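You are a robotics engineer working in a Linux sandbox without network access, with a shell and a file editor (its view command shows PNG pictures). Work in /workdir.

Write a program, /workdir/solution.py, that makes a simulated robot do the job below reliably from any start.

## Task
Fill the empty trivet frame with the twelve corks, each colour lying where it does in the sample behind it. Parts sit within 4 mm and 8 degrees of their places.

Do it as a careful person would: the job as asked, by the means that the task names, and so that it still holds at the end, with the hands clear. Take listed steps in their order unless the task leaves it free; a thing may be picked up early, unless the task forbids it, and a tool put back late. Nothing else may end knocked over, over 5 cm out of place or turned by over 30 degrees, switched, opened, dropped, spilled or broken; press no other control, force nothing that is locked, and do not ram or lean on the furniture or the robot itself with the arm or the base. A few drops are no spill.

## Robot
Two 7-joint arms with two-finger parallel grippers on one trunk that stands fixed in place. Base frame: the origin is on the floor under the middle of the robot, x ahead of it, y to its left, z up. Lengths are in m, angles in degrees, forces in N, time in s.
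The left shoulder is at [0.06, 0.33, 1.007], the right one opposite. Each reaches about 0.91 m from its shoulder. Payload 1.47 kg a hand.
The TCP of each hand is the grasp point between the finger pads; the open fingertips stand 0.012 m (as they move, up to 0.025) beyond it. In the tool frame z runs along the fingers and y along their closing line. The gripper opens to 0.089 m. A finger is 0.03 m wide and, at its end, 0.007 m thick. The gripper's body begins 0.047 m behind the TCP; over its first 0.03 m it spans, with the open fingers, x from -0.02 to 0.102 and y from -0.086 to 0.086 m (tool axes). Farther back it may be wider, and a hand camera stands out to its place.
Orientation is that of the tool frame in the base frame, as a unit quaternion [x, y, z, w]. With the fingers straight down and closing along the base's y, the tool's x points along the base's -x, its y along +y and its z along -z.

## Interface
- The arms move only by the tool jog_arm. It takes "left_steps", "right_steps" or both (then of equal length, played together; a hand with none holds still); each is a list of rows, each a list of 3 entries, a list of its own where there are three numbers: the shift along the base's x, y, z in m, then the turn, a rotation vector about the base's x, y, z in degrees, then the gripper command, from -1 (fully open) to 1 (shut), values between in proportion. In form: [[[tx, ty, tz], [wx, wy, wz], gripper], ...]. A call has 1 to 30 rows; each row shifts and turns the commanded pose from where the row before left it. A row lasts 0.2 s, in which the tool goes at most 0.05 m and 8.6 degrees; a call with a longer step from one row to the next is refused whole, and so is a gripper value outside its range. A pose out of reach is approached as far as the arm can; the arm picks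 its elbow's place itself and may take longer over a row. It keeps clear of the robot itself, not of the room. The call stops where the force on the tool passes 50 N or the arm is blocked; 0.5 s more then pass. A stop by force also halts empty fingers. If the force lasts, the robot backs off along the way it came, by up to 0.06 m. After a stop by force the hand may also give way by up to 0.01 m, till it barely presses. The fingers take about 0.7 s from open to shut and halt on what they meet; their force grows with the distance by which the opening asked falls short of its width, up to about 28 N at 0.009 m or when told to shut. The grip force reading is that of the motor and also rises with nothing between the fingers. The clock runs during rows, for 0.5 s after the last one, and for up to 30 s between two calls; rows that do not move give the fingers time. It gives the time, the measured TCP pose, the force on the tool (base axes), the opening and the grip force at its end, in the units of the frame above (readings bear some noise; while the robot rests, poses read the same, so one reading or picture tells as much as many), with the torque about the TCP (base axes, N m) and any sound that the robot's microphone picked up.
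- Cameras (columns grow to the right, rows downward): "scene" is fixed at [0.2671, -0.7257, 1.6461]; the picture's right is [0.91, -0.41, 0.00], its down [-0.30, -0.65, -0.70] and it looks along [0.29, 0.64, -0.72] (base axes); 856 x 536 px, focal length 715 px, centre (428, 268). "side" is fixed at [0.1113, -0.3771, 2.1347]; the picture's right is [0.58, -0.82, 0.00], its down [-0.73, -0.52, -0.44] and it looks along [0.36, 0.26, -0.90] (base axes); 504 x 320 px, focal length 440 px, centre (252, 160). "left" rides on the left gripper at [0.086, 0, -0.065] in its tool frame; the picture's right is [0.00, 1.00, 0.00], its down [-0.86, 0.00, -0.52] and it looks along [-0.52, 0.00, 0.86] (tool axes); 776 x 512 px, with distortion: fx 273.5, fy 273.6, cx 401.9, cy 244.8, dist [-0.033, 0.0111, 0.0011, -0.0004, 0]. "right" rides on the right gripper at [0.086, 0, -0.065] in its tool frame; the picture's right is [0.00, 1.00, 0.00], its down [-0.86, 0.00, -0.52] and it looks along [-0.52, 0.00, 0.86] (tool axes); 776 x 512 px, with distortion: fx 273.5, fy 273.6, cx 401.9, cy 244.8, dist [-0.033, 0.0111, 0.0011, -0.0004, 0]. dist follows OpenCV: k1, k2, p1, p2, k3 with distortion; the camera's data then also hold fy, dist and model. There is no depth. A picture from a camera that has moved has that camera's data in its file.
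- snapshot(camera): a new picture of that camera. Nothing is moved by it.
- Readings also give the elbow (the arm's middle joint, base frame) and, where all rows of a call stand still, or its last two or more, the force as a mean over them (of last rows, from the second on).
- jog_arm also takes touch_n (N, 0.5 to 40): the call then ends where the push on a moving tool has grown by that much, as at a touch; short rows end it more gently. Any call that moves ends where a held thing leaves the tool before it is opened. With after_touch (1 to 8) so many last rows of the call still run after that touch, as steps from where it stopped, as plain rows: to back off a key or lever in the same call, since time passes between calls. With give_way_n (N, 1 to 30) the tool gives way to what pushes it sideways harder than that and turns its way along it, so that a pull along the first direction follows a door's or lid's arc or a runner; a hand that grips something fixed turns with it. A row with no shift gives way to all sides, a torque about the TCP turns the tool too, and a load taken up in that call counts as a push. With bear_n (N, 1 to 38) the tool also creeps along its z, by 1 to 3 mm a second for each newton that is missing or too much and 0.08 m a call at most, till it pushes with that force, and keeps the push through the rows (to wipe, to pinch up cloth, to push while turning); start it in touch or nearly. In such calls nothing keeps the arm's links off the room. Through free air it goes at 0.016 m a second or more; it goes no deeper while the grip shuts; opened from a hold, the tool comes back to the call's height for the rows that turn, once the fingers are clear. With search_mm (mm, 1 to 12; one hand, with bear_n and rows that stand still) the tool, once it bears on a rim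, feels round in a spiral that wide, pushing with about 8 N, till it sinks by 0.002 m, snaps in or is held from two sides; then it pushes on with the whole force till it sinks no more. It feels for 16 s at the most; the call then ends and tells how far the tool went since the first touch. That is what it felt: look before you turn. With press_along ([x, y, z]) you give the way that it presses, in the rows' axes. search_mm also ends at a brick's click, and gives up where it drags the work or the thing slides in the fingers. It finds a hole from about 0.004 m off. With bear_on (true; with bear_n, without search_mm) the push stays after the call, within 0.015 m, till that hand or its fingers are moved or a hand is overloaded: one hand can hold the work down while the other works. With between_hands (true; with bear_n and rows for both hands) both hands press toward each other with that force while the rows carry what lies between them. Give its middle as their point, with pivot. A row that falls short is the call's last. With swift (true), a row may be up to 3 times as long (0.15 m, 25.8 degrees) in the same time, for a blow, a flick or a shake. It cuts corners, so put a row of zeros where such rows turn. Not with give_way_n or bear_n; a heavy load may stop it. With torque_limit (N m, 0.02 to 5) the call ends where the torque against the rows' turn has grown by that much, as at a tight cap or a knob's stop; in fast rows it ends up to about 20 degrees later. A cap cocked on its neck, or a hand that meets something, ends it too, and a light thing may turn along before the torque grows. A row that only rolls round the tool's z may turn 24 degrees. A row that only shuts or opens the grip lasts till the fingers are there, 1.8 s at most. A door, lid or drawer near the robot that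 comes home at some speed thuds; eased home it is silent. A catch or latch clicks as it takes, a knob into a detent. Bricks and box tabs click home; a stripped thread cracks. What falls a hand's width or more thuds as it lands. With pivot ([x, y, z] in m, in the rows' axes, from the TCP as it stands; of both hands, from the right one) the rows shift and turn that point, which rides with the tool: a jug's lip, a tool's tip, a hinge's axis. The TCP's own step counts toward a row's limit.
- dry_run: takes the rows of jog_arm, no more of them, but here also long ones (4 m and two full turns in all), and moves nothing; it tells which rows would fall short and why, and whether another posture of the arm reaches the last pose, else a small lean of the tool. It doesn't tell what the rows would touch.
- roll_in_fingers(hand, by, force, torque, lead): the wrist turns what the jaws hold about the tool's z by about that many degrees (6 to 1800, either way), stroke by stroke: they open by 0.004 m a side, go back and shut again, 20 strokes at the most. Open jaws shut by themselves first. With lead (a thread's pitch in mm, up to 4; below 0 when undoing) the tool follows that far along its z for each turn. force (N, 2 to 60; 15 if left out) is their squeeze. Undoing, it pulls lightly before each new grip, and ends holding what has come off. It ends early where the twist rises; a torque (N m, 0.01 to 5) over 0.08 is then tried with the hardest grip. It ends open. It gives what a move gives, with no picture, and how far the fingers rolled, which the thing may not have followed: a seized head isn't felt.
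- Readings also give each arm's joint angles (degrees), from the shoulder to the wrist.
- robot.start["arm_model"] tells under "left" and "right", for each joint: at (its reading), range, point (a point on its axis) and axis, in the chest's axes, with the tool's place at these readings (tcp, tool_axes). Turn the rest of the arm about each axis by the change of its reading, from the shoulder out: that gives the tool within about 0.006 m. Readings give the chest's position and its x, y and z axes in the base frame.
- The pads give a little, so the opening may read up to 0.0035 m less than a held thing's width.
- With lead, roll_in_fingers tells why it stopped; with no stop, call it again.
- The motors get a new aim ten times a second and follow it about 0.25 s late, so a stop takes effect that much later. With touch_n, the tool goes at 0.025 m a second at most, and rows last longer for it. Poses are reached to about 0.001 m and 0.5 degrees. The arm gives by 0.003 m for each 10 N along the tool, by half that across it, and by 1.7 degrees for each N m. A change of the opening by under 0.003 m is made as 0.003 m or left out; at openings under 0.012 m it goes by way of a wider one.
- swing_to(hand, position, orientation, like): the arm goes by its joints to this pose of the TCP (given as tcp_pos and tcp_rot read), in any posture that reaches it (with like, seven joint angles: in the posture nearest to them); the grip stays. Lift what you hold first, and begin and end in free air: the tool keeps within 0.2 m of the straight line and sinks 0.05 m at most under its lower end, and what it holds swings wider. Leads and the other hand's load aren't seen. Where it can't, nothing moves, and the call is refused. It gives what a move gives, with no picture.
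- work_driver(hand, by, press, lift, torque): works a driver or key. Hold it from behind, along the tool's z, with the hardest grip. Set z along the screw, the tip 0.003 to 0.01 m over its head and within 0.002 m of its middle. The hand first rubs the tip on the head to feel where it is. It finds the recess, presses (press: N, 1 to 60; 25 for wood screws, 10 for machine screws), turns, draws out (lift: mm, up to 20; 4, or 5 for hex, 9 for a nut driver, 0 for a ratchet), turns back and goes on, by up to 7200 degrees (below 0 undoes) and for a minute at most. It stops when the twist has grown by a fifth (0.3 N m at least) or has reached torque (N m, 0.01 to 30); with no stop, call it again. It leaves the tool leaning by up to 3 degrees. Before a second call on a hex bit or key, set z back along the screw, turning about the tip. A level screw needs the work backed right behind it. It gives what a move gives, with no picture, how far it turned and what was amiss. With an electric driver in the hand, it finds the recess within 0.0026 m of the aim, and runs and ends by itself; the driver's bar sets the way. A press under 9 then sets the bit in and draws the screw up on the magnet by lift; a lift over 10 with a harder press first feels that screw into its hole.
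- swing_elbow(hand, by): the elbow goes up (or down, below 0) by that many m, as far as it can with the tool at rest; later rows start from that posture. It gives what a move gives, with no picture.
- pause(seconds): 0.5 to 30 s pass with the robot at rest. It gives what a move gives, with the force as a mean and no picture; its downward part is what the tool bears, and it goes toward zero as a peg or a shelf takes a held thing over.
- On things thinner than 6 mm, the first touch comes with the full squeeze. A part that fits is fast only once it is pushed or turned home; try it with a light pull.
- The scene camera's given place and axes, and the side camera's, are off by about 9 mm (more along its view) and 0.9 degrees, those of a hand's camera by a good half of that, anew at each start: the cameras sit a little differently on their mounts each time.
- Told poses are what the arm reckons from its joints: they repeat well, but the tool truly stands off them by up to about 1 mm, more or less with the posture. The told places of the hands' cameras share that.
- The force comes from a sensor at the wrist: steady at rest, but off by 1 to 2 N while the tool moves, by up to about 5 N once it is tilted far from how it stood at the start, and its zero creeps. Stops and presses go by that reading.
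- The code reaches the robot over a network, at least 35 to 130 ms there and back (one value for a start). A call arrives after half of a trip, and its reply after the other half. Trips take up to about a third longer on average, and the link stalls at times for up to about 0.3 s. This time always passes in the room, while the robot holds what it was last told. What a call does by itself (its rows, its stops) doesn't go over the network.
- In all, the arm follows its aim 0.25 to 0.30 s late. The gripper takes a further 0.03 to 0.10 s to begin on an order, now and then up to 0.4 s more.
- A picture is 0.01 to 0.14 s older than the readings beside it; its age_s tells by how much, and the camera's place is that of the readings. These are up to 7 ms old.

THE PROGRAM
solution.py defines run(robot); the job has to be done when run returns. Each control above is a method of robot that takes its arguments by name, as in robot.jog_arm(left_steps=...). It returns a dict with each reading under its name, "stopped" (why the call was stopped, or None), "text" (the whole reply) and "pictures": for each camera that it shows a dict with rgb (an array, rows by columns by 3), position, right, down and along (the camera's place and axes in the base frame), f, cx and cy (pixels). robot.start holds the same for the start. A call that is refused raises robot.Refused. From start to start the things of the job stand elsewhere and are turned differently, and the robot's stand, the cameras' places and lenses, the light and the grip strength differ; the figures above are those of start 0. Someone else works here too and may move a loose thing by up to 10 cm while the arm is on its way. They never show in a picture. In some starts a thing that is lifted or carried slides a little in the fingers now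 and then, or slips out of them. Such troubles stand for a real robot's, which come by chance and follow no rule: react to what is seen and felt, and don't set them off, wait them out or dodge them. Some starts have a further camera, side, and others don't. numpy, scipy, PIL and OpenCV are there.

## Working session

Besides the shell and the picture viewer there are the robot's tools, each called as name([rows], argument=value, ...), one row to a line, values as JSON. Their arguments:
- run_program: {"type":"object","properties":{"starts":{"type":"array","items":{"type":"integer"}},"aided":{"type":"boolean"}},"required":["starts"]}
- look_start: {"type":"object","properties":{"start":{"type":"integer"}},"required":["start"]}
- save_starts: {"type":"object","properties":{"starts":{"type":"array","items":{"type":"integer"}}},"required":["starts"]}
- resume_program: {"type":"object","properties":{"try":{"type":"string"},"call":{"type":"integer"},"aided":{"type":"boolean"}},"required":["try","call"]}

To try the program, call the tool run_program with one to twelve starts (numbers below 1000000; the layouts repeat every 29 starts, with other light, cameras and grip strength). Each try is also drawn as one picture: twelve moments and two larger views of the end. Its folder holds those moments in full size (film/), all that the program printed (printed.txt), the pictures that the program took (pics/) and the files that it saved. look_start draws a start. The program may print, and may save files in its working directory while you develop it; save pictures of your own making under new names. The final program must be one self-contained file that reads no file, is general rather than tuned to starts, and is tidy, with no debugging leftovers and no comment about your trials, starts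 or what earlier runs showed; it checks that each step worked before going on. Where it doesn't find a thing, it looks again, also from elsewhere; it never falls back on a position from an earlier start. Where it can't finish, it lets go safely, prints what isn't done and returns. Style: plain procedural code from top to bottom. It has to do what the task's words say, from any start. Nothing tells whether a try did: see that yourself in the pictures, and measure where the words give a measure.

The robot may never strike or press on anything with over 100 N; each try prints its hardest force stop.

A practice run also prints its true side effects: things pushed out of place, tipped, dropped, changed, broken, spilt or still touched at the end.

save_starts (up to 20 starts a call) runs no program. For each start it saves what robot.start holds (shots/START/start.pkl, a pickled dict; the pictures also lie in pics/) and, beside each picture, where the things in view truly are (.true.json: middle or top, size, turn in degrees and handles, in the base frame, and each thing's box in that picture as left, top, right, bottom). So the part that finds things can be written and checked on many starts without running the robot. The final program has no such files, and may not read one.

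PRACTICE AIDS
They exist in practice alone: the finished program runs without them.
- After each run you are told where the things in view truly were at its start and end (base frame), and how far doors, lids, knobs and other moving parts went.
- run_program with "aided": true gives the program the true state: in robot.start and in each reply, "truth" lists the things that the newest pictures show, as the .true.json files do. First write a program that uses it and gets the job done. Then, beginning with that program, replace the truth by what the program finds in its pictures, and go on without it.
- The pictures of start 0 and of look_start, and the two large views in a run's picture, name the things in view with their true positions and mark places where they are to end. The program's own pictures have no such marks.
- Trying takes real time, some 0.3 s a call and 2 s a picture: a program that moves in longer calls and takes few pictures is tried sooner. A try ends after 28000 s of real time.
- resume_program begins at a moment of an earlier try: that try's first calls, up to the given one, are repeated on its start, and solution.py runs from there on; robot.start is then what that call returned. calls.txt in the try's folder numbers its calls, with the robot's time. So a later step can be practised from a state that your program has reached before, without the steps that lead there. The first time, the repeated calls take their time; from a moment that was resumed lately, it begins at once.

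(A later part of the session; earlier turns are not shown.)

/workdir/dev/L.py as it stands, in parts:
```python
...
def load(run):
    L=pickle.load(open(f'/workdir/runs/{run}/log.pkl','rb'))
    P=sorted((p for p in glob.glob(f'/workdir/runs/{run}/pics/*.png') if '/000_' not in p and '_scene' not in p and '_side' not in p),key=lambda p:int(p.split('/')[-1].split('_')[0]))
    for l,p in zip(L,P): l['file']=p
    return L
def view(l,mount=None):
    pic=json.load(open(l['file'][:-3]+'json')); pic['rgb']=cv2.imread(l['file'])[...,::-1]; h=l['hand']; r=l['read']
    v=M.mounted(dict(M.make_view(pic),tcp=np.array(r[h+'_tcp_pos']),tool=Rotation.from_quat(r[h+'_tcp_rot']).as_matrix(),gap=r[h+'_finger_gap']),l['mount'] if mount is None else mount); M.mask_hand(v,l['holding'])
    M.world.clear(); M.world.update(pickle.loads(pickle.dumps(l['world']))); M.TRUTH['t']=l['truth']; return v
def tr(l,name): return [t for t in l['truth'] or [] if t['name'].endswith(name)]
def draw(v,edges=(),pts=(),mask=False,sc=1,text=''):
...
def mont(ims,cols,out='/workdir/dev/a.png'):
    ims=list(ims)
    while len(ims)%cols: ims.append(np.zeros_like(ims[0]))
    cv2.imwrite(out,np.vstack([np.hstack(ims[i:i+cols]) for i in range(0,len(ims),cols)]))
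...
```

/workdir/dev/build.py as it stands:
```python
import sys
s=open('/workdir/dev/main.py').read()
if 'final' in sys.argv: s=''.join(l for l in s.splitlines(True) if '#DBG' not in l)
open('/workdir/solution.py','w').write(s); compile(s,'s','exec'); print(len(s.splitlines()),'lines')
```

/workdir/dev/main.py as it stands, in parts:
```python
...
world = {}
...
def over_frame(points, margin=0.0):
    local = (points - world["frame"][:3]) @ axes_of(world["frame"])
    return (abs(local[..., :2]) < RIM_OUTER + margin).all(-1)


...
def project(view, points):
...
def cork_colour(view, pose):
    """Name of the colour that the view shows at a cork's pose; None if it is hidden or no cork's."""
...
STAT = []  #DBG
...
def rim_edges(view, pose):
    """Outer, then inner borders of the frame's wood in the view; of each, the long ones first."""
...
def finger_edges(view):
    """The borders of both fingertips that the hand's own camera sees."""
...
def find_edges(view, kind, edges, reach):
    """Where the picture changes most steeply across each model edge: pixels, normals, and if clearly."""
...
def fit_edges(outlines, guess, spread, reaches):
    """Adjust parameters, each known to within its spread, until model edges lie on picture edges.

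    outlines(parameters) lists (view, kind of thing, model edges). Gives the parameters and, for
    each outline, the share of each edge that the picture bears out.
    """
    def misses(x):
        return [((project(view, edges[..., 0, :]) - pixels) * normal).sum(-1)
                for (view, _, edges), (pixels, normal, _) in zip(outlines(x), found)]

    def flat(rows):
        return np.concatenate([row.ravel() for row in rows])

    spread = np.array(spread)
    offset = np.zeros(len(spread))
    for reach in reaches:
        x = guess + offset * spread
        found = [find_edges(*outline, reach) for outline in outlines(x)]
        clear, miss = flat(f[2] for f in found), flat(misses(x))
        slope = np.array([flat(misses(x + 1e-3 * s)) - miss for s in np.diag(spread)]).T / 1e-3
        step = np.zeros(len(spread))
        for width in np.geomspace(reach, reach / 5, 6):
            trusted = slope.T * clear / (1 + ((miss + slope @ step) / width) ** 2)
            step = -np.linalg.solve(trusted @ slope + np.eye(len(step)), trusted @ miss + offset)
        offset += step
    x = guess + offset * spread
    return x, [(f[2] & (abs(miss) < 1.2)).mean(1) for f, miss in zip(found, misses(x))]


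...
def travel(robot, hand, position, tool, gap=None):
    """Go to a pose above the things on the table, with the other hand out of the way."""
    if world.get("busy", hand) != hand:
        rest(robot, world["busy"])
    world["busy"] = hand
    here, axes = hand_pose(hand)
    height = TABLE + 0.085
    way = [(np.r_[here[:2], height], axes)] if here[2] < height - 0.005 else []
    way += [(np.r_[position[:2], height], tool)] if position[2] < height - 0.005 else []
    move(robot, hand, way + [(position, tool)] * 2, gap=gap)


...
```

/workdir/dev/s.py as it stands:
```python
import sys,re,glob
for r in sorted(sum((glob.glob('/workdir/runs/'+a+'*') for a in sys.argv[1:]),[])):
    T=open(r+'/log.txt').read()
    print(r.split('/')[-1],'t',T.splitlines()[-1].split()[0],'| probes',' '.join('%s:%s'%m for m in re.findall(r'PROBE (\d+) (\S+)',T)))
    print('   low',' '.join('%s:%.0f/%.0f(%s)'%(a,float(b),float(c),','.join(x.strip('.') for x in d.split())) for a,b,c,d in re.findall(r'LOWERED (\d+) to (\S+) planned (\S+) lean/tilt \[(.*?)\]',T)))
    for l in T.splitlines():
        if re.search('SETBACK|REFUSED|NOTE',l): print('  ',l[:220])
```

```bash
cd /workdir; python - <<'E'
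import sys; sys.path.insert(0,'dev')
from L import *
Lg=load('011_start0')
for idx,m,fr in (((0,1,2),[2.7198,-2.1631,-4.6599,-0.5349,-0.2282,0.1177],[0.6962,-0.0545,0.7819,2.5384,0]),((3,4,5),[2.5906,-0.5308,9.9809,0.4122,0.099,-0.0455],[0.6966,-0.0539,0.7828,2.078,0]),((6,7,8),[2.6744,-0.5091,10.1527,0.4091,0.1326,-0.0791],[0.6965,-0.0541,0.7826,2.012,0])):
  m=np.r_[np.array(m[:3])/1e3,np.radians(m[3:])]
  for i in idx:
    v=view(Lg[i],m); e=M.rim_edges(v,np.array(fr)); px,n,ok=M.find_edges(v,'wood',e,3); r=((px-M.project(v,e[...,0,:]))*n).sum(-1)
    e=M.finger_edges(v); px,n,ok2=M.find_edges(v,'finger',e,3); r2=((px-M.project(v,e[...,0,:]))*n).sum(-1)
    print(i,np.round([np.median(a[b]) if b.any() else np.nan for a,b in zip(r,ok)],1),np.round(np.median(r2,1),1),json.load(open(Lg[i]['file'][:-3]+'json')).get('age_s'))
E
```

```text
0 [ 0.3  0.   0.3 -0.1 -1.3  0.1 -1.   0.2] [ 0.   0.2 -0.3 -0.4  0.1 -0.  -0.1 -0.3] 0.118
1 [-0.2  0.1 -0.5  0.4  0.4 -1.3  0.9 -0.1] [ 0.1  0.3  2.5 -2.1  0.4  0.3 -0.4  0.3] 0.135
2 [ 0.3 -0.3 -0.6  0.2 -0.2 -2.3 -3.5  0.3] [ 0.1  0.2 -0.  -0.1  0.4  0.3 -0.4  0.3] 0.135
3 [ 0.7 -0.2 -1.4  1.4 -2.9 -0.1 -1.6 -0.9] [-0.  -0.  -0.1  0.1  0.1  0.2 -0.2 -0.5] 0.117
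4 [-0.1  0.2 -0.  -0.3  0.3 -2.7 -2.   0.7] [ 0.1  0.  -0.3  0.3 -0.1 -0.   0.3 -2.5] 0.127
5 [ 0.3 -0.2  0.1 -0.  -0.1 -2.2  0.5  0.4] [ 0.1 -0.  -0.2  0.3 -0.1  0.1  0.1 -0.3] 0.128
6 [ 0.8 -0.1 -0.9  1.1 -2.8 -0.3 -0.8 -0.8] [-0.  -0.1 -0.1  0.3  0.1  0.1 -0.1 -0.4] 0.111
7 [-0.3 -0.2 -0.2 -0.6  0.4 -2.4 -2.   1. ] [ 0.2  0.  -0.4  0.1  0.   0.   0.2 -2.3] 0.131
8 [ 0.4 -0.   0.1  0.1 -0.1 -2.2  0.5  0.2] [ 0.1 -0.  -0.3  0.1  0.   0.1  0.  -0.2] 0.122
```

```bash
cd /workdir; sed -i 's/abs(miss) < 1.2/abs(miss) < 1.6/; s/way + \[(position, tool)\] \* 2, gap=gap/way + [(position, tool)] * 3, gap=gap/' dev/main.py; python dev/build.py
```

```text
795 lines
```

run_program(starts=[4,6,7,8,9,11,13,14], aided=true)

```text
start 4: the program ran to its end; ended at 396 s after 246 calls; force stops 0; side effects: none; picture: runs/012_start4/film.png
truly, at the start (base frame, m): trivet frame middle [0.586, -0.016, 0.771], turned -83.0 degrees; wine-stained cork middle [0.496, -0.255, 0.776], turned -97.0 degrees; pale cork middle [0.48, 0.287, 0.776], turned -84.0 degrees; dark cork middle [0.579, -0.265, 0.776], turned -97.0 degrees; dark cork middle [0.493, 0.164, 0.776], turned -84.0 degrees; pale cork middle [0.577, 0.173, 0.776], turned -84.0 degrees; wine-stained cork middle [0.563, 0.296, 0.776], turned -84.0 degrees; pale cork middle [0.489, -0.317, 0.776], turned -97.0 degrees; dark cork middle [0.503, -0.194, 0.776], turned -97.0 degrees; wine-stained cork middle [0.487, 0.226, 0.776], turned -84.0 degrees; wine-stained cork middle [0.572, -0.327, 0.776], turned -97.0 degrees; dark cork middle [0.57, 0.235, 0.776], turned -84.0 degrees; pale cork middle [0.587, -0.204, 0.776], turned -97.0 degrees; cork tray middle [0.528, 0.23, 0.766], turned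 -84.0 degrees; cork tray middle [0.538, -0.26, 0.766], turned -97.0 degrees; record brush middle [0.74, 0.3, 0.771], turned -98.0 degrees
truly, at the end (base frame, m): trivet frame middle [0.562, -0.022, 0.771], turned -71.0 degrees; wine-stained cork middle [0.566, -0.075, 0.782], turned -161.0 degrees; pale cork middle [0.534, 0.023, 0.782], turned 19.0 degrees; dark cork middle [0.599, -0.05, 0.782], turned -71.0 degrees; dark cork middle [0.575, 0.023, 0.782], turned -71.0 degrees; pale cork middle [0.566, 0.048, 0.782], turned -72.0 degrees; wine-stained cork middle [0.599, -0.009, 0.782], turned 19.0 degrees; pale cork middle [0.608, -0.074, 0.782], turned -71.0 degrees; dark cork middle [0.542, -0.042, 0.782], turned -71.0 degrees; wine-stained cork middle [0.509, 0.015, 0.782], turned 18.0 degrees; wine-stained cork middle [0.575, -0.017, 0.782], turned -161.0 degrees; dark cork middle [0.533, -0.017, 0.782], turned -71.0 degrees; pale cork middle [0.542, -0.083, 0.782], turned -162.0 degrees; cork tray middle [0.538, -0.26, 0.766], turned -97.0 degrees; cork tray middle [0.528, 0.23, 0.766], turned -84.0 degrees; tumbler middle [0.73, -0.51, 0.806], turned -90.0 degrees
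All twelve corks are seated as in the sample.

start 6: the program ran to its end; ended at 253 s after 145 calls; force stops 0; side effects: none; picture: runs/012_start6/film.png
truly, at the start (base frame, m): trivet frame middle [0.641, 0.094, 0.771], turned -90.0 degrees; wine-stained cork middle [0.557, -0.161, 0.776], turned -93.0 degrees; pale cork middle [0.529, 0.381, 0.776], turned -88.0 degrees; dark cork middle [0.64, -0.166, 0.776], turned -93.0 degrees; dark cork middle [0.534, 0.258, 0.776], turned -88.0 degrees; pale cork middle [0.618, 0.261, 0.776], turned -88.0 degrees; wine-stained cork middle [0.613, 0.385, 0.776], turned -88.0 degrees; pale cork middle [0.553, -0.223, 0.776], turned -93.0 degrees; dark cork middle [0.56, -0.099, 0.776], turned -93.0 degrees; wine-stained cork middle [0.532, 0.319, 0.776], turned -88.0 degrees; wine-stained cork middle [0.637, -0.228, 0.776], turned -93.0 degrees; dark cork middle [0.616, 0.323, 0.776], turned -88.0 degrees; pale cork middle [0.644, -0.104, 0.776], turned -93.0 degrees; cork tray middle [0.574, 0.321, 0.766], turned -88.0 degrees; cork tray middle [0.598, -0.164, 0.766], turned -93.0 degrees; record brush middle [0.79, 0.4, 0.771], turned -98.0 degrees
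truly, at the end (base frame, m): trivet frame middle [0.641, 0.094, 0.771], turned -90.0 degrees; wine-stained cork middle [0.557, -0.161, 0.776], turned -93.0 degrees; pale cork middle [0.53, 0.381, 0.776], turned -88.0 degrees; dark cork middle [0.64, -0.166, 0.776], turned -93.0 degrees; dark cork middle [0.535, 0.257, 0.776], turned -88.0 degrees; pale cork middle [0.618, 0.261, 0.776], turned -88.0 degrees; wine-stained cork middle [0.655, 0.094, 0.782], turned 0.0 degrees; pale cork middle [0.553, -0.223, 0.776], turned -93.0 degrees; dark cork middle [0.56, -0.099, 0.776], turned -93.0 degrees; wine-stained cork middle [0.532, 0.319, 0.776], turned -88.0 degrees; wine-stained cork middle [0.681, 0.094, 0.782], turned 180.0 degrees; dark cork middle [0.616, 0.323, 0.776], turned -88.0 degrees; pale cork middle [0.644, -0.104, 0.776], turned -93.0 degrees; cork tray middle [0.574, 0.321, 0.766], turned -88.0 degrees; tumbler middle [0.78, -0.41, 0.806], turned -90.0 degrees; cork tray middle [0.598, -0.164, 0.766], turned -93.0 degrees
truly, parts that move: middle table drawer slides from 0 (shut) to 330 (open) mm: 0 at the start, 0 to 0 on the way, 0 at the end
Not done: 10 slots are not filled, because the frame is not where it was.

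start 7: the program ran to its end; ended at 245 s after 139 calls; force stops 0; side effects: none; picture: runs/012_start7/film.png
truly, at the start (base frame, m): trivet frame middle [0.64, -0.07, 0.771], turned -90.0 degrees; wine-stained cork middle [0.533, -0.32, 0.776], turned -84.0 degrees; pale cork middle [0.557, 0.241, 0.776], turned -104.0 degrees; dark cork middle [0.617, -0.311, 0.776], turned -84.0 degrees; dark cork middle [0.526, 0.121, 0.776], turned -104.0 degrees; pale cork middle [0.608, 0.1, 0.776], turned -104.0 degrees; wine-stained cork middle [0.638, 0.22, 0.776], turned -104.0 degrees; pale cork middle [0.54, -0.381, 0.776], turned -84.0 degrees; dark cork middle [0.527, -0.258, 0.776], turned -84.0 degrees; wine-stained cork middle [0.541, 0.181, 0.776], turned -104.0 degrees; wine-stained cork middle [0.624, -0.372, 0.776], turned -84.0 degrees; dark cork middle [0.623, 0.16, 0.776], turned -104.0 degrees; pale cork middle [0.61, -0.249, 0.776], turned -84.0 degrees; cork tray middle [0.575, -0.315, 0.766], turned -84.0 degrees; cork tray middle [0.582, 0.171, 0.766], turned -104.0 degrees
truly, at the end (base frame, m): trivet frame middle [0.64, -0.07, 0.771], turned -90.0 degrees; wine-stained cork middle [0.533, -0.32, 0.776], turned -84.0 degrees; pale cork middle [0.557, 0.241, 0.776], turned -104.0 degrees; dark cork middle [0.617, -0.311, 0.776], turned -84.0 degrees; dark cork middle [0.527, 0.121, 0.776], turned -104.0 degrees; pale cork middle [0.608, 0.1, 0.776], turned -104.0 degrees; wine-stained cork middle [0.638, 0.22, 0.776], turned -104.0 degrees; pale cork middle [0.54, -0.381, 0.776], turned -84.0 degrees; dark cork middle [0.527, -0.258, 0.776], turned -84.0 degrees; wine-stained cork middle [0.653, -0.07, 0.782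], turned 0.0 degrees; wine-stained cork middle [0.679, -0.07, 0.782], turned 179.0 degrees; dark cork middle [0.623, 0.16, 0.776], turned -104.0 degrees; pale cork middle [0.61, -0.249, 0.776], turned -84.0 degrees; cork tray middle [0.575, -0.315, 0.766], turned -84.0 degrees; cork tray middle [0.582, 0.171, 0.766], turned -104.0 degrees; dip dish middle [0.77, -0.41, 0.78], turned -90.0 degrees
Not done: 10 slots are not filled, because the frame is not where it was.

start 8: the program ran to its end; ended at 479 s after 294 calls; force stops 0; side effects: none; picture: runs/012_start8/film.png
truly, at the start (base frame, m): trivet frame middle [0.74, 0.03, 0.771], turned -90.0 degrees; wine-stained cork middle [0.646, -0.21, 0.776], turned -91.0 degrees; pale cork middle [0.67, 0.33, 0.776], turned -89.0 degrees; dark cork middle [0.73, -0.212, 0.776], turned -91.0 degrees; dark cork middle [0.673, 0.206, 0.776], turned -89.0 degrees; pale cork middle [0.757, 0.208, 0.776], turned -89.0 degrees; wine-stained cork middle [0.754, 0.332, 0.776], turned -89.0 degrees; pale cork middle [0.645, -0.272, 0.776], turned -91.0 degrees; dark cork middle [0.647, -0.148, 0.776], turned -91.0 degrees; wine-stained cork middle [0.672, 0.268, 0.776], turned -89.0 degrees; wine-stained cork middle [0.729, -0.274, 0.776], turned -91.0 degrees; dark cork middle [0.756, 0.27, 0.776], turned -89.0 degrees; pale cork middle [0.731, -0.15, 0.776], turned -91.0 degrees; cork tray middle [0.714, 0.269, 0.766], turned -89.0 degrees
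truly, at the end (base frame, m): trivet frame middle [0.74, 0.03, 0.771], turned -90.0 degrees; wine-stained cork middle [0.727, -0.022, 0.782], turned 180.0 degrees; pale cork middle [0.766, 0.095, 0.782], turned -90.0 degrees; dark cork middle [0.766, -0.009, 0.782], turned -90.0 degrees; dark cork middle [0.714, 0.043, 0.782], turned -91.0 degrees; pale cork middle [0.726, 0.082, 0.782], turned 0.0 degrees; wine-stained cork middle [0.753, 0.03, 0.782], turned -1.0 degrees; pale cork middle [0.766, -0.035, 0.782], turned -90.0 degrees; dark cork middle [0.714, 0.016, 0.782], turned -90.0 degrees; wine-stained cork middle [0.702, 0.082, 0.782], turned 0.0 degrees; wine-stained cork middle [0.779, 0.03, 0.782], turned 180.0 degrees; dark cork middle [0.766, 0.068, 0.782], turned -90.0 degrees; pale cork middle [0.702, -0.022, 0.782], turned 180.0 degrees; cork tray middle [0.714, 0.269, 0.766], turned -89.0 degrees
truly, parts that move: middle table drawer slides from 0 (shut) to 330 (open) mm: 0 at the start, 0 to 0 on the way, 0 at the end
All twelve corks are seated as in the sample.

start 9: the program ran to its end; ended at 361 s after 216 calls; force stops 0; side effects: none; picture: runs/012_start9/film.png
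truly, at the start (base frame, m): trivet frame middle [0.59, -0.093, 0.771], turned -92.0 degrees; wine-stained cork middle [0.508, -0.31, 0.776], turned -90.0 degrees; pale cork middle [0.506, 0.225, 0.776], turned -86.0 degrees; dark cork middle [0.592, -0.31, 0.776], turned -90.0 degrees; dark cork middle [0.515, 0.102, 0.776], turned -86.0 degrees; pale cork middle [0.599, 0.108, 0.776], turned -86.0 degrees; wine-stained cork middle [0.59, 0.231, 0.776], turned -86.0 degrees; pale cork middle [0.508, -0.372, 0.776], turned -90.0 degrees; dark cork middle [0.508, -0.248, 0.776], turned -90.0 degrees; wine-stained cork middle [0.511, 0.163, 0.776], turned -86.0 degrees; wine-stained cork middle [0.592, -0.372, 0.776], turned -90.0 degrees; dark cork middle [0.595, 0.169, 0.776], turned -86.0 degrees; pale cork middle [0.592, -0.248, 0.776], turned -90.0 degrees; cork tray middle [0.553, 0.166, 0.766], turned -86.0 degrees; sample trivet middle [0.757, -0.022, 0.831], turned -78.0 degrees; cork tray middle [0.55, -0.31, 0.766], turned -90.0 degrees
truly, at the end (base frame, m): trivet frame middle [0.59, -0.093, 0.771], turned -92.0 degrees; wine-stained cork middle [0.628, -0.094, 0.782], turned 178.0 degrees; pale cork middle [0.618, -0.029, 0.782], turned -92.0 degrees; dark cork middle [0.615, -0.132, 0.782], turned -92.0 degrees; dark cork middle [0.617, -0.054, 0.782], turned -92.0 degrees; pale cork middle [0.578, -0.04, 0.782], turned -2.0 degrees; wine-stained cork middle [0.553, -0.04, 0.782], turned -2.0 degrees; pale cork middle [0.508, -0.372, 0.776], turned -89.0 degrees; dark cork middle [0.508, -0.248, 0.776], turned -90.0 degrees; wine-stained cork middle [0.604, -0.093, 0.782], turned -2.0 degrees; wine-stained cork middle [0.592, -0.372, 0.776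], turned -90.0 degrees; dark cork middle [0.595, 0.169, 0.776], turned -86.0 degrees; pale cork middle [0.593, -0.248, 0.776], turned -90.0 degrees; cork tray middle [0.55, -0.31, 0.766], turned -90.0 degrees; dip dish middle [0.72, -0.41, 0.78], turned -90.0 degrees; tumbler middle [0.73, -0.56, 0.806], turned -90.0 degrees
Not done: 5 slots are not filled, because the frame is not where it was.

start 11: the program ran to its end; ended at 418 s after 252 calls; force stops 0; side effects: none; picture: runs/012_start11/film.png
truly, at the start (base frame, m): trivet frame middle [0.738, 0.04, 0.771], turned -91.0 degrees; wine-stained cork middle [0.649, -0.217, 0.776], turned -93.0 degrees; pale cork middle [0.635, 0.33, 0.776], turned -89.0 degrees; dark cork middle [0.733, -0.221, 0.776], turned -93.0 degrees; dark cork middle [0.638, 0.206, 0.776], turned -89.0 degrees; pale cork middle [0.722, 0.208, 0.776], turned -89.0 degrees; wine-stained cork middle [0.719, 0.332, 0.776], turned -89.0 degrees; pale cork middle [0.646, -0.279, 0.776], turned -93.0 degrees; dark cork middle [0.652, -0.156, 0.776], turned -93.0 degrees; wine-stained cork middle [0.637, 0.268, 0.776], turned -89.0 degrees; wine-stained cork middle [0.73, -0.283, 0.776], turned -93.0 degrees; dark cork middle [0.721, 0.27, 0.776], turned -89.0 degrees; pale cork middle [0.736, -0.159, 0.776], turned -93.0 degrees; cork tray middle [0.679, 0.269, 0.766], turned -89.0 degrees
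truly, at the end (base frame, m): trivet frame middle [0.738, 0.04, 0.771], turned -91.0 degrees; wine-stained cork middle [0.752, 0.04, 0.782], turned 179.0 degrees; pale cork middle [0.765, 0.104, 0.782], turned -91.0 degrees; dark cork middle [0.763, 0.0, 0.782], turned -91.0 degrees; dark cork middle [0.765, 0.078, 0.782], turned -90.0 degrees; pale cork middle [0.726, 0.091, 0.782], turned -1.0 degrees; wine-stained cork middle [0.776, 0.039, 0.782], turned -1.0 degrees; pale cork middle [0.763, -0.026, 0.782], turned -91.0 degrees; dark cork middle [0.712, 0.028, 0.782], turned -91.0 degrees; wine-stained cork middle [0.7, 0.092, 0.782], turned -1.0 degrees; wine-stained cork middle [0.724, -0.012, 0.782], turned 179.0 degrees; dark cork middle [0.712, 0.053, 0.782], turned -91.0 degrees; pale cork middle [0.699, -0.011, 0.782], turned 179.0 degrees; cork tray middle [0.679, 0.269, 0.766], turned -89.0 degrees
truly, parts that move: middle table drawer slides from 0 (shut) to 330 (open) mm: 0 at the start, 0 to 0 on the way, 0 at the end
All twelve corks are seated as in the sample.

start 13: the program ran to its end; ended at 392 s after 239 calls; force stops 0; side effects: none; picture: runs/012_start13/film.png
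truly, at the start (base frame, m): trivet frame middle [0.594, 0.072, 0.771], turned -87.0 degrees; wine-stained cork middle [0.49, -0.176, 0.776], turned -92.0 degrees; pale cork middle [0.509, 0.389, 0.776], turned -98.0 degrees; dark cork middle [0.574, -0.179, 0.776], turned -92.0 degrees; dark cork middle [0.491, 0.266, 0.776], turned -98.0 degrees; pale cork middle [0.574, 0.254, 0.776], turned -98.0 degrees; wine-stained cork middle [0.592, 0.376, 0.776], turned -98.0 degrees; pale cork middle [0.487, -0.238, 0.776], turned -92.0 degrees; dark cork middle [0.493, -0.114, 0.776], turned -92.0 degrees; wine-stained cork middle [0.5, 0.327, 0.776], turned -98.0 degrees; wine-stained cork middle [0.571, -0.241, 0.776], turned -92.0 degrees; dark cork middle [0.583, 0.315, 0.776], turned -98.0 degrees; pale cork middle [0.577, -0.118, 0.776], turned -92.0 degrees; cork tray middle [0.541, 0.321, 0.766], turned -98.0 degrees; cork tray middle [0.532, -0.178, 0.766], turned -92.0 degrees; sample trivet middle [0.749, 0.092, 0.831], turned -90.0 degrees
truly, at the end (base frame, m): trivet frame middle [0.594, 0.072, 0.771], turned -87.0 degrees; wine-stained cork middle [0.584, 0.02, 0.782], turned -177.0 degrees; pale cork middle [0.616, 0.138, 0.782], turned -87.0 degrees; dark cork middle [0.569, 0.057, 0.782], turned -87.0 degrees; dark cork middle [0.567, 0.083, 0.782], turned -87.0 degrees; pale cork middle [0.577, 0.124, 0.782], turned 3.0 degrees; wine-stained cork middle [0.633, 0.075, 0.782], turned 3.0 degrees; pale cork middle [0.624, 0.01, 0.782], turned -87.0 degrees; dark cork middle [0.622, 0.036, 0.782], turned -86.0 degrees; wine-stained cork middle [0.553, 0.122, 0.782], turned 3.0 degrees; wine-stained cork middle [0.608, 0.073, 0.782], turned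 -177.0 degrees; dark cork middle [0.617, 0.112, 0.782], turned -87.0 degrees; pale cork middle [0.559, 0.018, 0.782], turned -176.0 degrees; cork tray middle [0.541, 0.321, 0.766], turned -98.0 degrees; tumbler middle [0.73, -0.41, 0.806], turned -90.0 degrees; cork tray middle [0.532, -0.178, 0.766], turned -92.0 degrees
truly, parts that move: middle table drawer slides from 0 (shut) to 330 (open) mm: 0 at the start, 0 to 0 on the way, 0 at the end
All twelve corks are seated as in the sample.

start 14: the program ran to its end; ended at 369 s after 205 calls; force stops 0; side effects: none; picture: runs/012_start14/film.png
truly, at the start (base frame, m): trivet frame middle [0.743, -0.011, 0.771], turned -94.0 degrees; wine-stained cork middle [0.646, -0.248, 0.776], turned -87.0 degrees; pale cork middle [0.662, 0.3, 0.776], turned -94.0 degrees; dark cork middle [0.73, -0.243, 0.776], turned -87.0 degrees; dark cork middle [0.653, 0.176, 0.776], turned -94.0 degrees; pale cork middle [0.737, 0.17, 0.776], turned -94.0 degrees; wine-stained cork middle [0.746, 0.294, 0.776], turned -94.0 degrees; pale cork middle [0.649, -0.31, 0.776], turned -87.0 degrees; dark cork middle [0.642, -0.186, 0.776], turned -87.0 degrees; wine-stained cork middle [0.658, 0.238, 0.776], turned -94.0 degrees; wine-stained cork middle [0.733, -0.305, 0.776], turned -87.0 degrees; dark cork middle [0.742, 0.232, 0.776], turned -94.0 degrees; pale cork middle [0.726, -0.181, 0.776], turned -87.0 degrees
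truly, at the end (base frame, m): trivet frame middle [0.743, -0.011, 0.771], turned -94.0 degrees; wine-stained cork middle [0.646, -0.248, 0.776], turned -87.0 degrees; pale cork middle [0.732, 0.041, 0.782], turned -4.0 degrees; dark cork middle [0.73, -0.243, 0.776], turned -87.0 degrees; dark cork middle [0.653, 0.176, 0.776], turned -94.0 degrees; pale cork middle [0.772, 0.051, 0.782], turned -94.0 degrees; wine-stained cork middle [0.747, 0.294, 0.776], turned -94.0 degrees; pale cork middle [0.649, -0.31, 0.776], turned -87.0 degrees; dark cork middle [0.642, -0.186, 0.776], turned -87.0 degrees; wine-stained cork middle [0.756, -0.012, 0.782], turned -4.0 degrees; wine-stained cork middle [0.781, -0.014, 0.782], turned 176.0 degrees; dark cork middle [0.771, 0.026, 0.782], turned -94.0 degrees; pale cork middle [0.726, -0.181, 0.776], turned -87.0 degrees; cork tray middle [0.688, -0.246, 0.766], turned -87.0 degrees
truly, parts that move: middle table drawer slides from 0 (shut) to 330 (open) mm: 0 at the start, 0 to 0 on the way, 0 at the end
Not done: 7 slots are not filled, because the frame is not where it was.
```

```bash
cd /workdir; python dev/s.py 012
```

```text
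012_start11 t 418.2 | probes 0:-0.2 1:0.0 2:-0.8 3:-0.9 4:-0.4 5:-0.2 6:0.2 7:0.6 8:-0.4 9:-0.7 10:-0.6 11:-0.4
   low 0:3/3(16,0) 1:6/5(20,0) 2:5/6(10,-5) 3:3/4(4,-5) 4:2/1(0,0) 5:1/0(0,0) 6:9/9(36,2) 7:6/6(36,0) 8:0/1(6,0) 9:-0/0(2,0) 10:11/10(16,0) 11:10/10(0,0)
    255.8 SETBACK the frame is not where it was
012_start13 t 392.1 | probes 0:-0.6 1:-0.8 2:-1.1 3:-1.3 4:-0.9 5:-1.1 6:-0.8 7:-0.8 8:-1.0 9:-0.8 10:-1.0 11:-1.0
   low 0:2/2(14,0) 1:1/2(6,0) 2:5/0(0,0) 3:8/0(0,0) 4:1/0(0,0) 5:0/0(0,0) 6:8/0(0,0) 7:-0/0(0,0) 8:2/1(0,0) 9:3/0(0,0) 10:9/9(0,0) 11:10/10(0,0)
012_start14 t 369.4 | probes 0:0.0 1:0.8 2:-0.4 3:-0.2 4:0.6
   low 0:4/4(20,0) 1:3/3(16,0) 2:8/9(16,-9) 3:8/8(4,-11) 4:2/2(6,0)
    202.1 SETBACK the frame is not where it was
    241.0 SETBACK the frame is not where it was
    280.0 SETBACK the frame is not where it was
    357.3 SETBACK the frame is not where it was
012_start4 t 395.9 | probes 0:1.2 1:-0.4 2:0.1 3:0.3 4:0.8 5:0.1 6:-0.5 7:-0.4 8:-0.0 9:-0.4 10:-0.6 11:0.1
   low 0:5/4(22,0) 1:3/3(12,0) 2:0/0(0,0) 3:2/0(0,0) 4:4/0(4,0) 5:4/1(0,0) 6:-0/1(0,0) 7:0/0(0,0) 8:1/1(4,0) 9:2/0(0,0) 10:8/9(0,0) 11:10/9(0,0)
     11.7 SETBACK the left hand did not get where it was going (stopped in row 4 (left hand): the arm was blocked (hand on something outside); the commanded pose is now the measured one)
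     22.7 SETBACK the left hand did not get where it was going (fell short)
012_start6 t 252.6 | probes 0:-0.2 1:0.3
   low 0:5/3(14,0) 1:2/2(4,0)
    118.1 SETBACK the frame is not where it was
    158.0 SETBACK the frame is not where it was
    200.3 SETBACK the frame is not where it was
    241.3 SETBACK the frame is not where it was
012_start7 t 244.6 | probes 0:0.2 1:0.2
   low 0:4/4(14,0) 1:6/1(6,0)
    125.1 SETBACK the frame is not where it was
    160.6 SETBACK the frame is not where it was
    196.0 SETBACK the frame is not where it was
    232.3 SETBACK the frame is not where it was
012_start8 t 479.5 | probes 0:0.2 1:-0.5 2:-0.7 3:-0.9 4:-0.4 5:-0.7 6:-0.2 7:0.1 8:-0.6 9:-0.4 10:0.0 11:-0.5
   low 0:6/6(24,0) 1:2/2(12,0) 2:6/6(20,-3) 3:5/4(8,-5) 4:1/0(2,0) 5:1/0(0,0) 6:10/10(24,6) 7:7/7(24,4) 8:6/1(6,0) 9:1/0(2,0) 10:10/10(14,0) 11:9/10(2,0)
    251.7 SETBACK the frame is not where it was
    287.2 SETBACK the frame is not where it was
    322.7 SETBACK the frame is not where it was
012_start9 t 361.3 | probes 0:-0.3 1:-1.0 2:-0.9 3:-0.9 4:-0.6 5:-1.0 6:-0.8
   low 0:1/1(8,0) 1:1/0(0,0) 2:1/1(0,0) 3:1/1(0,0) 4:1/0(0,0) 5:0/1(0,0) 6:0/1(0,0)
    121.0 SETBACK the frame is not where it was
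    279.7 SETBACK a pale cork is not where it was
    311.6 SETBACK the frame is not where it was
    351.2 SETBACK the frame is not where it was
```

```bash
cd /workdir; head -22 runs/012_start4/log.txt | cut -c1-230; for r in 6 7 8 9 11 14; do echo == $r; grep -B5 'SETBACK' runs/012_start$r/log.txt | grep 'look\| frame \[\|SETBACK a\|cork' | cut -c1-120 | head -3; done
```

```text
   2.0 rest left [-17.0, -20.3, -6.1, 131.7, -2.1, 68.4, -111.7] None
   4.3 rest right [-17.1, -20.2, -5.9, 131.6, -2.2, 68.5, -111.7] None
   4.3 search_frame [ 0.766 -0.053  0.782 -2.     0.   ] 0.62
   9.5    jog left [0.744 0.03  0.918] err [-0.1  1.   1.5] gap 0.0887 F [-0.3, 0.1, -0.5] J [  9  57  14  48  23  67 -82]  
   9.5 look 0
   9.5 search_frame [ 0.768 -0.022  0.782  5.     0.   ] 0.67
  11.7    jog left [0.748 0.043 0.858] err [14.5 -9.3 44.9] gap 0.0493 F [-0.5, -0.4, -0.5] J [ 10  59  13  47  21  62 -85] stopped in row 4 (left hand): the arm was blocked (hand on something outside); the commanded pose is now t
  11.7 SETBACK the left hand did not get where it was going (stopped in row 4 (left hand): the arm was blocked (hand on something outside); the commanded pose is now the measured one)
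  13.4    jog left [0.682 0.034 0.96 ] err [-0.2  0.7  0.3] gap 0.0483 F [-0.6, 0.0, -0.4] J [  6  34  16  80  25  54 -86]  
  15.2 rest left [-17.4, -20.6, -5.9, 132.1, -2.0, 68.1, -112.2] None
  15.2 search_frame [ 0.74  -0.045  0.782 12.     0.   ] 0.58
  20.5    jog left [0.72  0.018 0.928] err [ 1.4 -1.1  0.8] gap 0.0884 F [-0.3, -0.2, -0.2] J [ 12  54  14  48  14  70 -75]  
  20.5 look 1
  20.5 search_frame [ 0.75  -0.024  0.782 12.     0.   ] 0.65
  22.7    jog left [0.728 0.024 0.87 ] err [ 5.7 -0.4 16.7] gap 0.0558 F [10.1, -4.0, 14.8] J [ 16  59  10  44   8  69 -73]  
  22.7 SETBACK the left hand did not get where it was going (fell short)
  24.1    jog left [0.654 0.023 0.96 ] err [ 10.4   1.1 -39.2] gap 0.049 F [-0.4, -0.1, -1.2] J [ 14  38  12  75  10  60 -72] stopped in row 5 (left hand): the held thing left the tool; the commanded pose is now the measured one 
  26.2 rest left [-17.2, -20.5, -6.1, 131.8, -2.0, 68.3, -112.1] None
  26.2 search_frame [ 0.697 -0.031  0.782 18.     0.   ] 0.44
  30.6    jog right [ 0.55  -0.052  1.011] err [-0.3 -0.1 -0.1] gap 0.0887 F [0.1, 0.4, -0.1] J [  7  10  17 102  20  61 -75]  
  30.6 look 2
  30.6 search_frame [ 0.566 -0.026  0.782 17.     0.   ] 0.77
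== 6
 118.1 look 15
 118.1 frame [0.6426 0.0993 0.7829 0.3554 0.    ] [0.69 0.69 0.   0.   0.36 0.36 0.94 0.  ] true [0.641, 0.094, 0.771, 0
 118.1 frame [0.6426 0.0993 0.7829 0.3466 0.    ] [0.69 0.69 0.   0.   0.36 0.39 0.92 0.  ] true [0.641, 0.094, 0.771, 0
== 7
 125.1 look 15
 125.1 frame [ 0.6396 -0.0665  0.7831  0.1208  0.    ] [0.67 0.67 0.   0.   0.33 0.03 1.   0.  ] true [0.64, -0.07, 0.77
 125.1 frame [ 0.6396 -0.0665  0.7831  0.1156  0.    ] [0.67 0.67 0.   0.   0.33 0.03 1.   0.  ] true [0.64, -0.07, 0.77
== 8
 251.7 look 25
 251.7 frame [0.7399 0.0302 0.7832 0.0152 0.    ] [0.89 0.86 0.   0.28 0.14 0.   0.   0.94] true [0.74, 0.03, 0.771, 0.0
 251.7 frame [0.7399 0.0302 0.7832 0.0135 0.    ] [0.89 0.86 0.   0.28 0.14 0.   0.   0.94] true [0.74, 0.03, 0.771, 0.0
== 9
 121.0 look 15
 121.0 frame [ 0.5902 -0.0888  0.7833 -1.5488  0.    ] [0.69 0.69 0.   0.   0.33 0.33 0.97 0.  ] true [0.59, -0.093, 0.7
 121.0 frame [ 0.5902 -0.0888  0.7833 -1.5501  0.    ] [0.69 0.69 0.   0.   0.33 0.33 0.97 0.  ] true [0.59, -0.093, 0.7
== 11
 255.8 look 25
 255.8 frame [ 0.7384  0.0389  0.7827 -1.1232  0.    ] [1.   1.   0.19 0.25 0.33 0.03 0.   1.  ] true [0.738, 0.04, 0.77
 255.8 frame [ 0.7384  0.0389  0.7827 -1.1235  0.    ] [1.   1.   0.19 0.25 0.33 0.03 0.   1.  ] true [0.738, 0.04, 0.77
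== 14
 202.1 look 21
 202.1 frame [ 0.7387 -0.01    0.7832 -3.6596  0.    ] [0.   0.   0.86 0.86 0.   0.97 0.   0.75] true [0.743, -0.011, 0.
 202.1 frame [ 0.7387 -0.01    0.7832 -3.6638  0.    ] [0.   0.   0.86 0.86 0.   0.97 0.   0.75] true [0.743, -0.011, 0.
```

View /workdir/runs/012_start4/pics/000_scene.png

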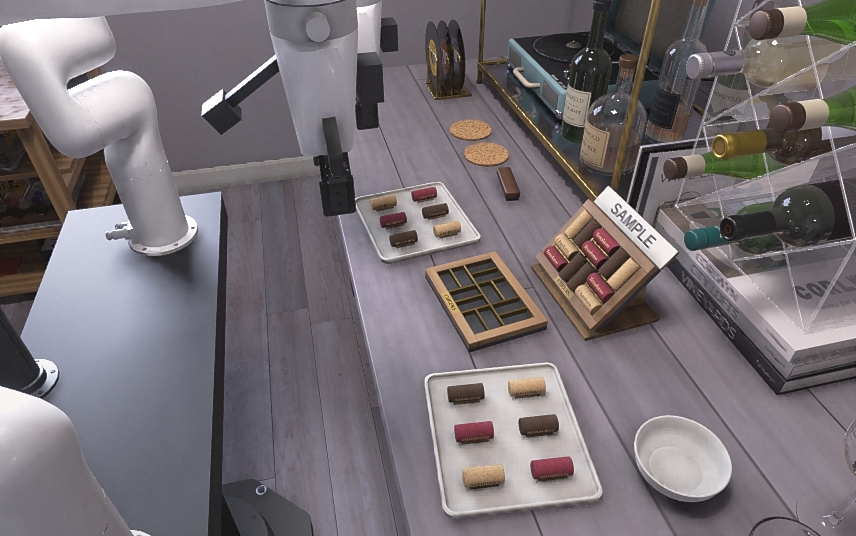

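```bash
cd /workdir; python - <<'E'
import sys; sys.path.insert(0,'dev')
from L import *
ims=[cv2.resize(cv2.imread(sorted(glob.glob('runs/012_start4/pics/00[1-9]_scene.png'))[0]),(620,409))]
for r,i in (('4',0),('6',15),('8',25),('11',25),('14',21)):
    Lg=load('012_start'+r); v=view(Lg[i]); ims.append(cv2.resize(draw(v,[M.rim_edges(v,M.world['frame'])],mask=True,text=r),(620,409),interpolation=cv2.INTER_AREA))
mont(ims,3)
E
```

```text
(no output)
```

View /workdir/dev/a.png

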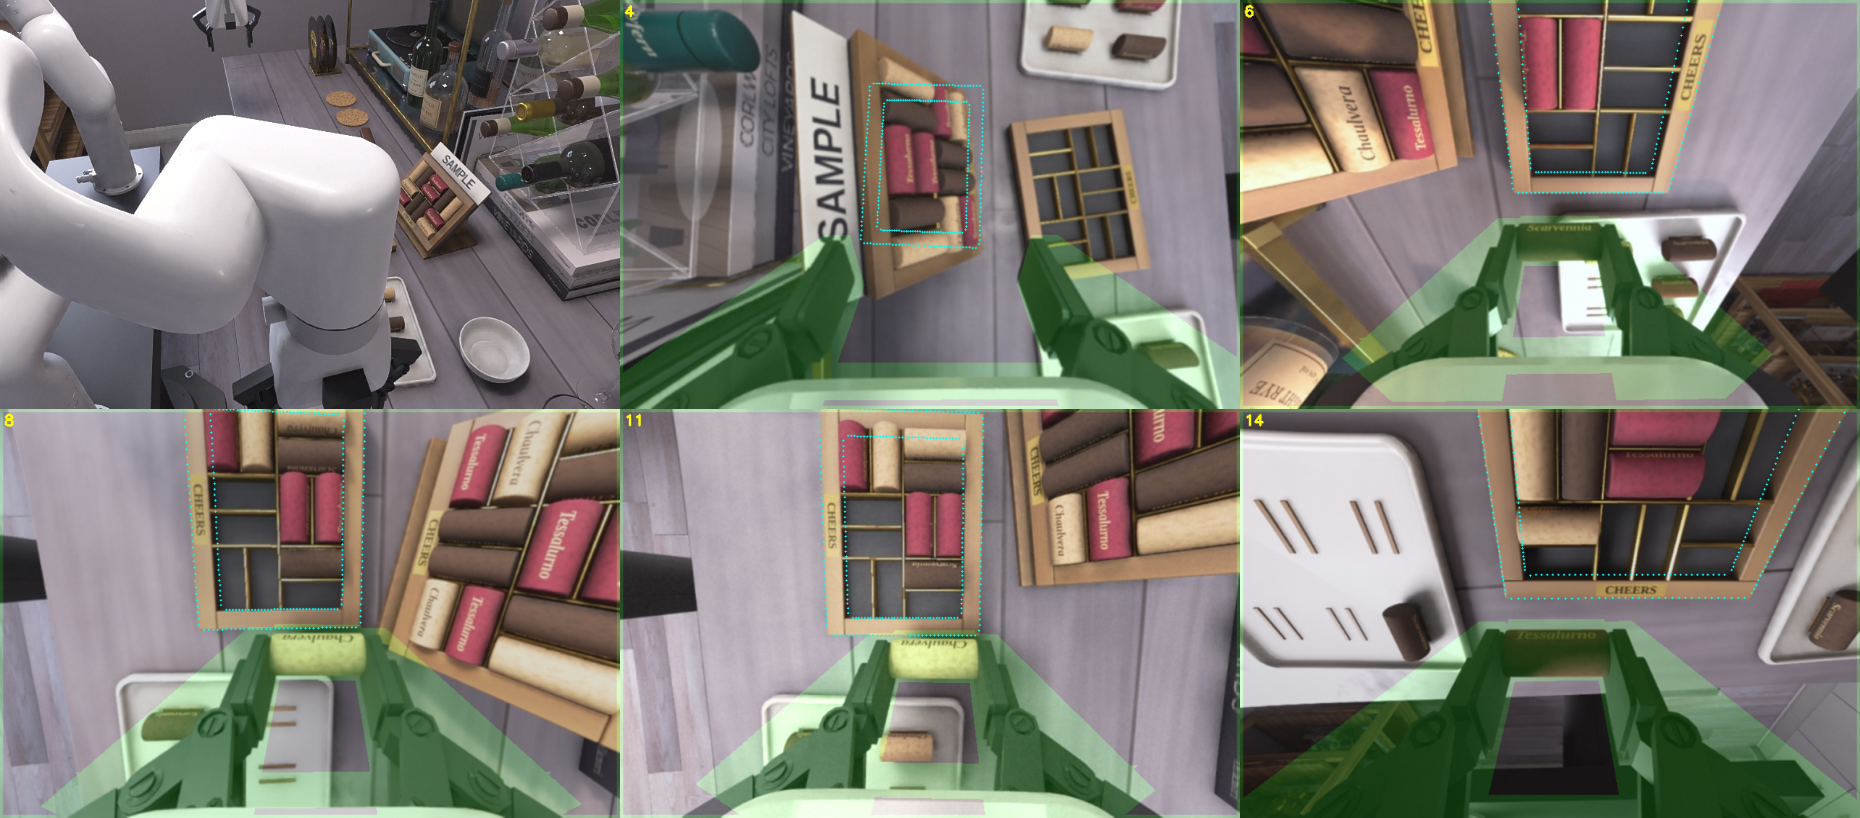

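```bash
cd /workdir; grep -B6 'SETBACK a pale' runs/012_start9/log.txt | cut -c1-170; python - <<'E'
import sys; sys.path.insert(0,'dev')
from L import *
Lg=load('012_start4')
for l in Lg[:4]: print(l['read']['time'],[(t['name'],t['centre'],t['yaw']) for t in l['truth'] if 'trivet' in t['name']])
import re
for r in sorted(glob.glob('runs/012*')):
    T=open(r+'/log.txt').read()
    J=np.array([list(map(int,m.split())) for m in re.findall(r' J \[(.*?)\]',T)])
    print(r[-7:],'sample',re.findall(r'sample \[.*?\] (\S+)',T),'survey',re.findall(r'survey (\d+)',T),J.min(0),J.max(0))
E
```

```text
 276.3 PROBE 6 -0.8
 277.5    jog right [ 0.615 -0.132  0.838] err [-0.6 -0.3 -0.3] gap 0.0 F [-0.1, 0.5, 0.1] J [ 10  31  11  97  -7  53 -64]  
 277.5 JOB right 7 ('pale', array([ 0.5936, -0.2458,  0.769 , -0.3524,  0.    ]))
 279.7    jog right [ 0.594 -0.246  0.828] err [ 0.  -0.2  0.2] gap 0.0659 F [-0.1, 0.1, 0.6] J [  0  24   9 111  -5  46 -77]  
 279.7 look 29
 279.7   cork? dark 0.12/0.53/-0.0 [ 0.5946 -0.2385  0.7855  0.2958  0.    ] 1.0 [0.93 0.21 0.29 0.  ] true [0.592, -0.248, 0.776, 0.0, 90]
 279.7 SETBACK a pale cork is not where it was
9.5 [('trivet frame', [0.586, -0.016, 0.771], -83.0), ('sample trivet', [0.766, -0.037, 0.831], -85.0)]
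20.5 [('trivet frame', [0.586, -0.016, 0.771], -83.0), ('sample trivet', [0.746, -0.029, 0.831], -76.0)]
30.6 [('trivet frame', [0.562, -0.022, 0.771], -71.0), ('sample trivet', [0.701, -0.016, 0.831], -70.0)]
37.6 [('trivet frame', [0.562, -0.022, 0.771], -71.0), ('sample trivet', [0.701, -0.016, 0.831], -70.0)]
start11 sample ['0.53', '0.5'] survey ['12', '5'] [ -17    8  -23   27   -9   34 -104] [ 54  74  25 109  21  76  38]
start13 sample ['0.51', '0.49'] survey ['12'] [ -11  -17  -14   67  -20   27 -115] [ 57  51  29 138  30  69  56]
start14 sample ['0.56', '0.42'] survey ['12', '7', '7', '6'] [ -18   15  -25   25  -11   39 -119] [ 58  75  19 100  23  77  37]
_start4 sample ['0.47', '0.47'] survey ['12'] [ -12  -16   -9   44  -28   28 -110] [ 54  59  31 139  26  70  84]
_start6 sample ['0.53', '0.5'] survey ['13', '10', '10', '11'] [ -19  -13  -17   45  -19   25 -116] [ 57  63  20 132  26  69  49]
_start7 sample ['0.53', '0.52'] survey ['14', '13', '10', '10'] [ -18   -5  -17   53  -14   27 -113] [ 63  58  23 124  26  70  55]
_start8 sample ['0.58', '0.52'] survey ['12', '5', '5', '5'] [ -16    8  -24   24   -9   35 -105] [ 54  76  26 109  22  75  38]
_start9 sample ['0.47', '0.5'] survey ['12', '10', '5', '5'] [ -16  -19  -13   57  -22   25 -117] [ 65  55  23 137  28  70  64]
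```

```bash
cd /workdir; cat > dev/c4.py <<'E'
import sys; sys.path.insert(0,'dev')
from L import *
rows=[]
for run in sum((sorted(glob.glob('runs/'+a+'*')) for a in sys.argv[1:]),[]):
    for i,l in enumerate(load(run[5:])):
        if not l['mount'].any() or 'frame' not in l['world']: continue
        v=view(l)
        for t in tr(l,' cork'):
            p=np.r_[t['centre'],t['yaw']+90,0]; d=np.linalg.norm(p[:3]-v['eye'])
            if p[2]>0.79 or d>0.33: continue
            M.cork_colour(v,p)
            if M.STAT[-1] is None: continue
            w,h,s=map(float,M.STAT[-1].split('/')); rows.append((run[5:],i,t['name'][:4],bool(M.over_frame(p[:3])),d,w,h,s+6*(h-.58)))
pickle.dump(rows,open('dev/col.pkl','wb'))
for c in ('pale','dark','wine'):
  for inf in (0,1):
    for near in (0,1):
        a=np.array([r[5:] for r in rows if r[2]==c and r[3]==inf and (r[4]<0.15)==near])
        if len(a): print(c,'frame' if inf else 'tray ','near' if near else 'far ',len(a),*[np.percentile(x,[0,2,50,98,100]).round(2) for x in a.T])
for k in (4,6,8,10,14,20):
    P,D=[np.array([r[7]-k*r[6] for r in rows if r[2]==c and r[5]>.04]) for c in ('pale','dark')]
    print(k,np.percentile(P,[0,.5,2]),np.percentile(D,[98,99.5,100]),(P.mean()-D.mean())/(P.std()+D.std()))
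E
python dev/c4.py 012; for r in 6 7; do sed -n '1,/survey/p' runs/012_start$r/log.txt | grep 'cork?' | python -c "
import sys,re,numpy as np
for l in sys.stdin:
    a=[np.array([float(x) for x in m.replace(',',' ').split()]) for m in re.findall(r'\[(.*?)\]',l)]
    if np.linalg.norm(a[0][:2]-a[2][:2])>0.006 and min(a[1][1],a[1][3])>.4 and a[1].mean()>.55: print(l[:150].rstrip())"; done
```

```text
pale tray  far  198 [0.03 0.06 0.13 0.15 0.15] [0.01 0.17 0.45 0.55 0.58] [-0.36 -0.1   0.42  0.76  0.8 ]
pale tray  near 34 [0.1  0.11 0.13 0.14 0.14] [0.38 0.39 0.5  0.54 0.54] [-0.24 -0.16  0.3   0.64  0.68]
pale frame far  114 [0.06 0.08 0.13 0.14 0.15] [0.09 0.23 0.42 0.53 0.54] [-0.08  0.13  0.44  0.73  0.78]
pale frame near 11 [0.12 0.12 0.14 0.14 0.14] [0.38 0.39 0.5  0.53 0.53] [0.14 0.15 0.28 0.58 0.6 ]
dark tray  far  265 [0.07 0.07 0.1  0.11 0.12] [0.61 0.63 0.7  0.78 0.8 ] [-1.04 -0.88 -0.34  0.04  0.14]
dark tray  near 33 [0.07 0.08 0.09 0.1  0.11] [0.64 0.64 0.7  0.75 0.78] [-1.   -0.94 -0.4  -0.02  0.06]
dark frame far  97 [0.09 0.09 0.1  0.12 0.12] [0.61 0.63 0.68 0.73 0.75] [-0.66 -0.64 -0.32 -0.02  0.04]
dark frame near 4 [0.1  0.1  0.11 0.11 0.11] [0.7  0.7  0.7  0.71 0.71] [-0.52 -0.52 -0.48 -0.42 -0.42]
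wine tray  far  136 [0.16 0.17 0.19 0.21 0.21] [1.18 1.19 1.25 1.31 1.34] [-0.84 -0.79 -0.15  0.32  0.4 ]
wine tray  near 38 [0.15 0.15 0.18 0.19 0.2 ] [1.2  1.21 1.27 1.37 1.38] [-0.78 -0.74 -0.28  0.34  0.44]
wine frame far  215 [0.17 0.18 0.19 0.22 0.22] [1.17 1.18 1.24 1.29 1.33] [-0.68 -0.38 -0.06  0.25  0.34]
wine frame near 11 [0.19 0.19 0.19 0.2  0.2 ] [1.22 1.22 1.24 1.24 1.24] [-0.44 -0.42 -0.26  0.02  0.06]
4 [-2.64  -2.4   -2.218] [-2.66 -2.56 -2.54] 2.472815156408483
6 [-3.78 -3.48 -3.28] [-3.98 -3.88 -3.78] 2.5302961625141465
8 [-4.92  -4.56  -4.338] [-5.239 -5.16  -5.02 ] 2.5460569425790474
10 [-6.06  -5.7   -5.397] [-6.558 -6.419 -6.26 ] 2.5457678818738443
14 [-8.34  -8.02  -7.517] [-9.139 -8.86  -8.74 ] 2.53091528842882
20 [-11.76  -11.5   -10.817] [-12.898 -12.52  -12.46 ] 2.505573396672576
  45.0   cork? pale 0.04/0.38/1.8 [  0.5406   0.3989   0.7655 -86.0888   0.    ] 0.5 [0.5  0.71 0.   1.  ] true [0.529, 0.381, 0.776, 2.0, 90]
  41.0   cork? dark 0.04/0.68/-0.4 [  0.536   -0.2415   0.7655 -82.2467   0.    ] 0.5 [0.5  0.86 0.   1.  ] true [0.527, -0.258, 0.776, 6.0, 90]
  41.0   cork? pale 0.05/0.62/0.3 [  0.5951  -0.2345   0.7667 -85.0189   0.    ] 0.46 [0.   0.86 0.5  1.  ] true [0.61, -0.249, 0.776, 6.0, 90]
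```

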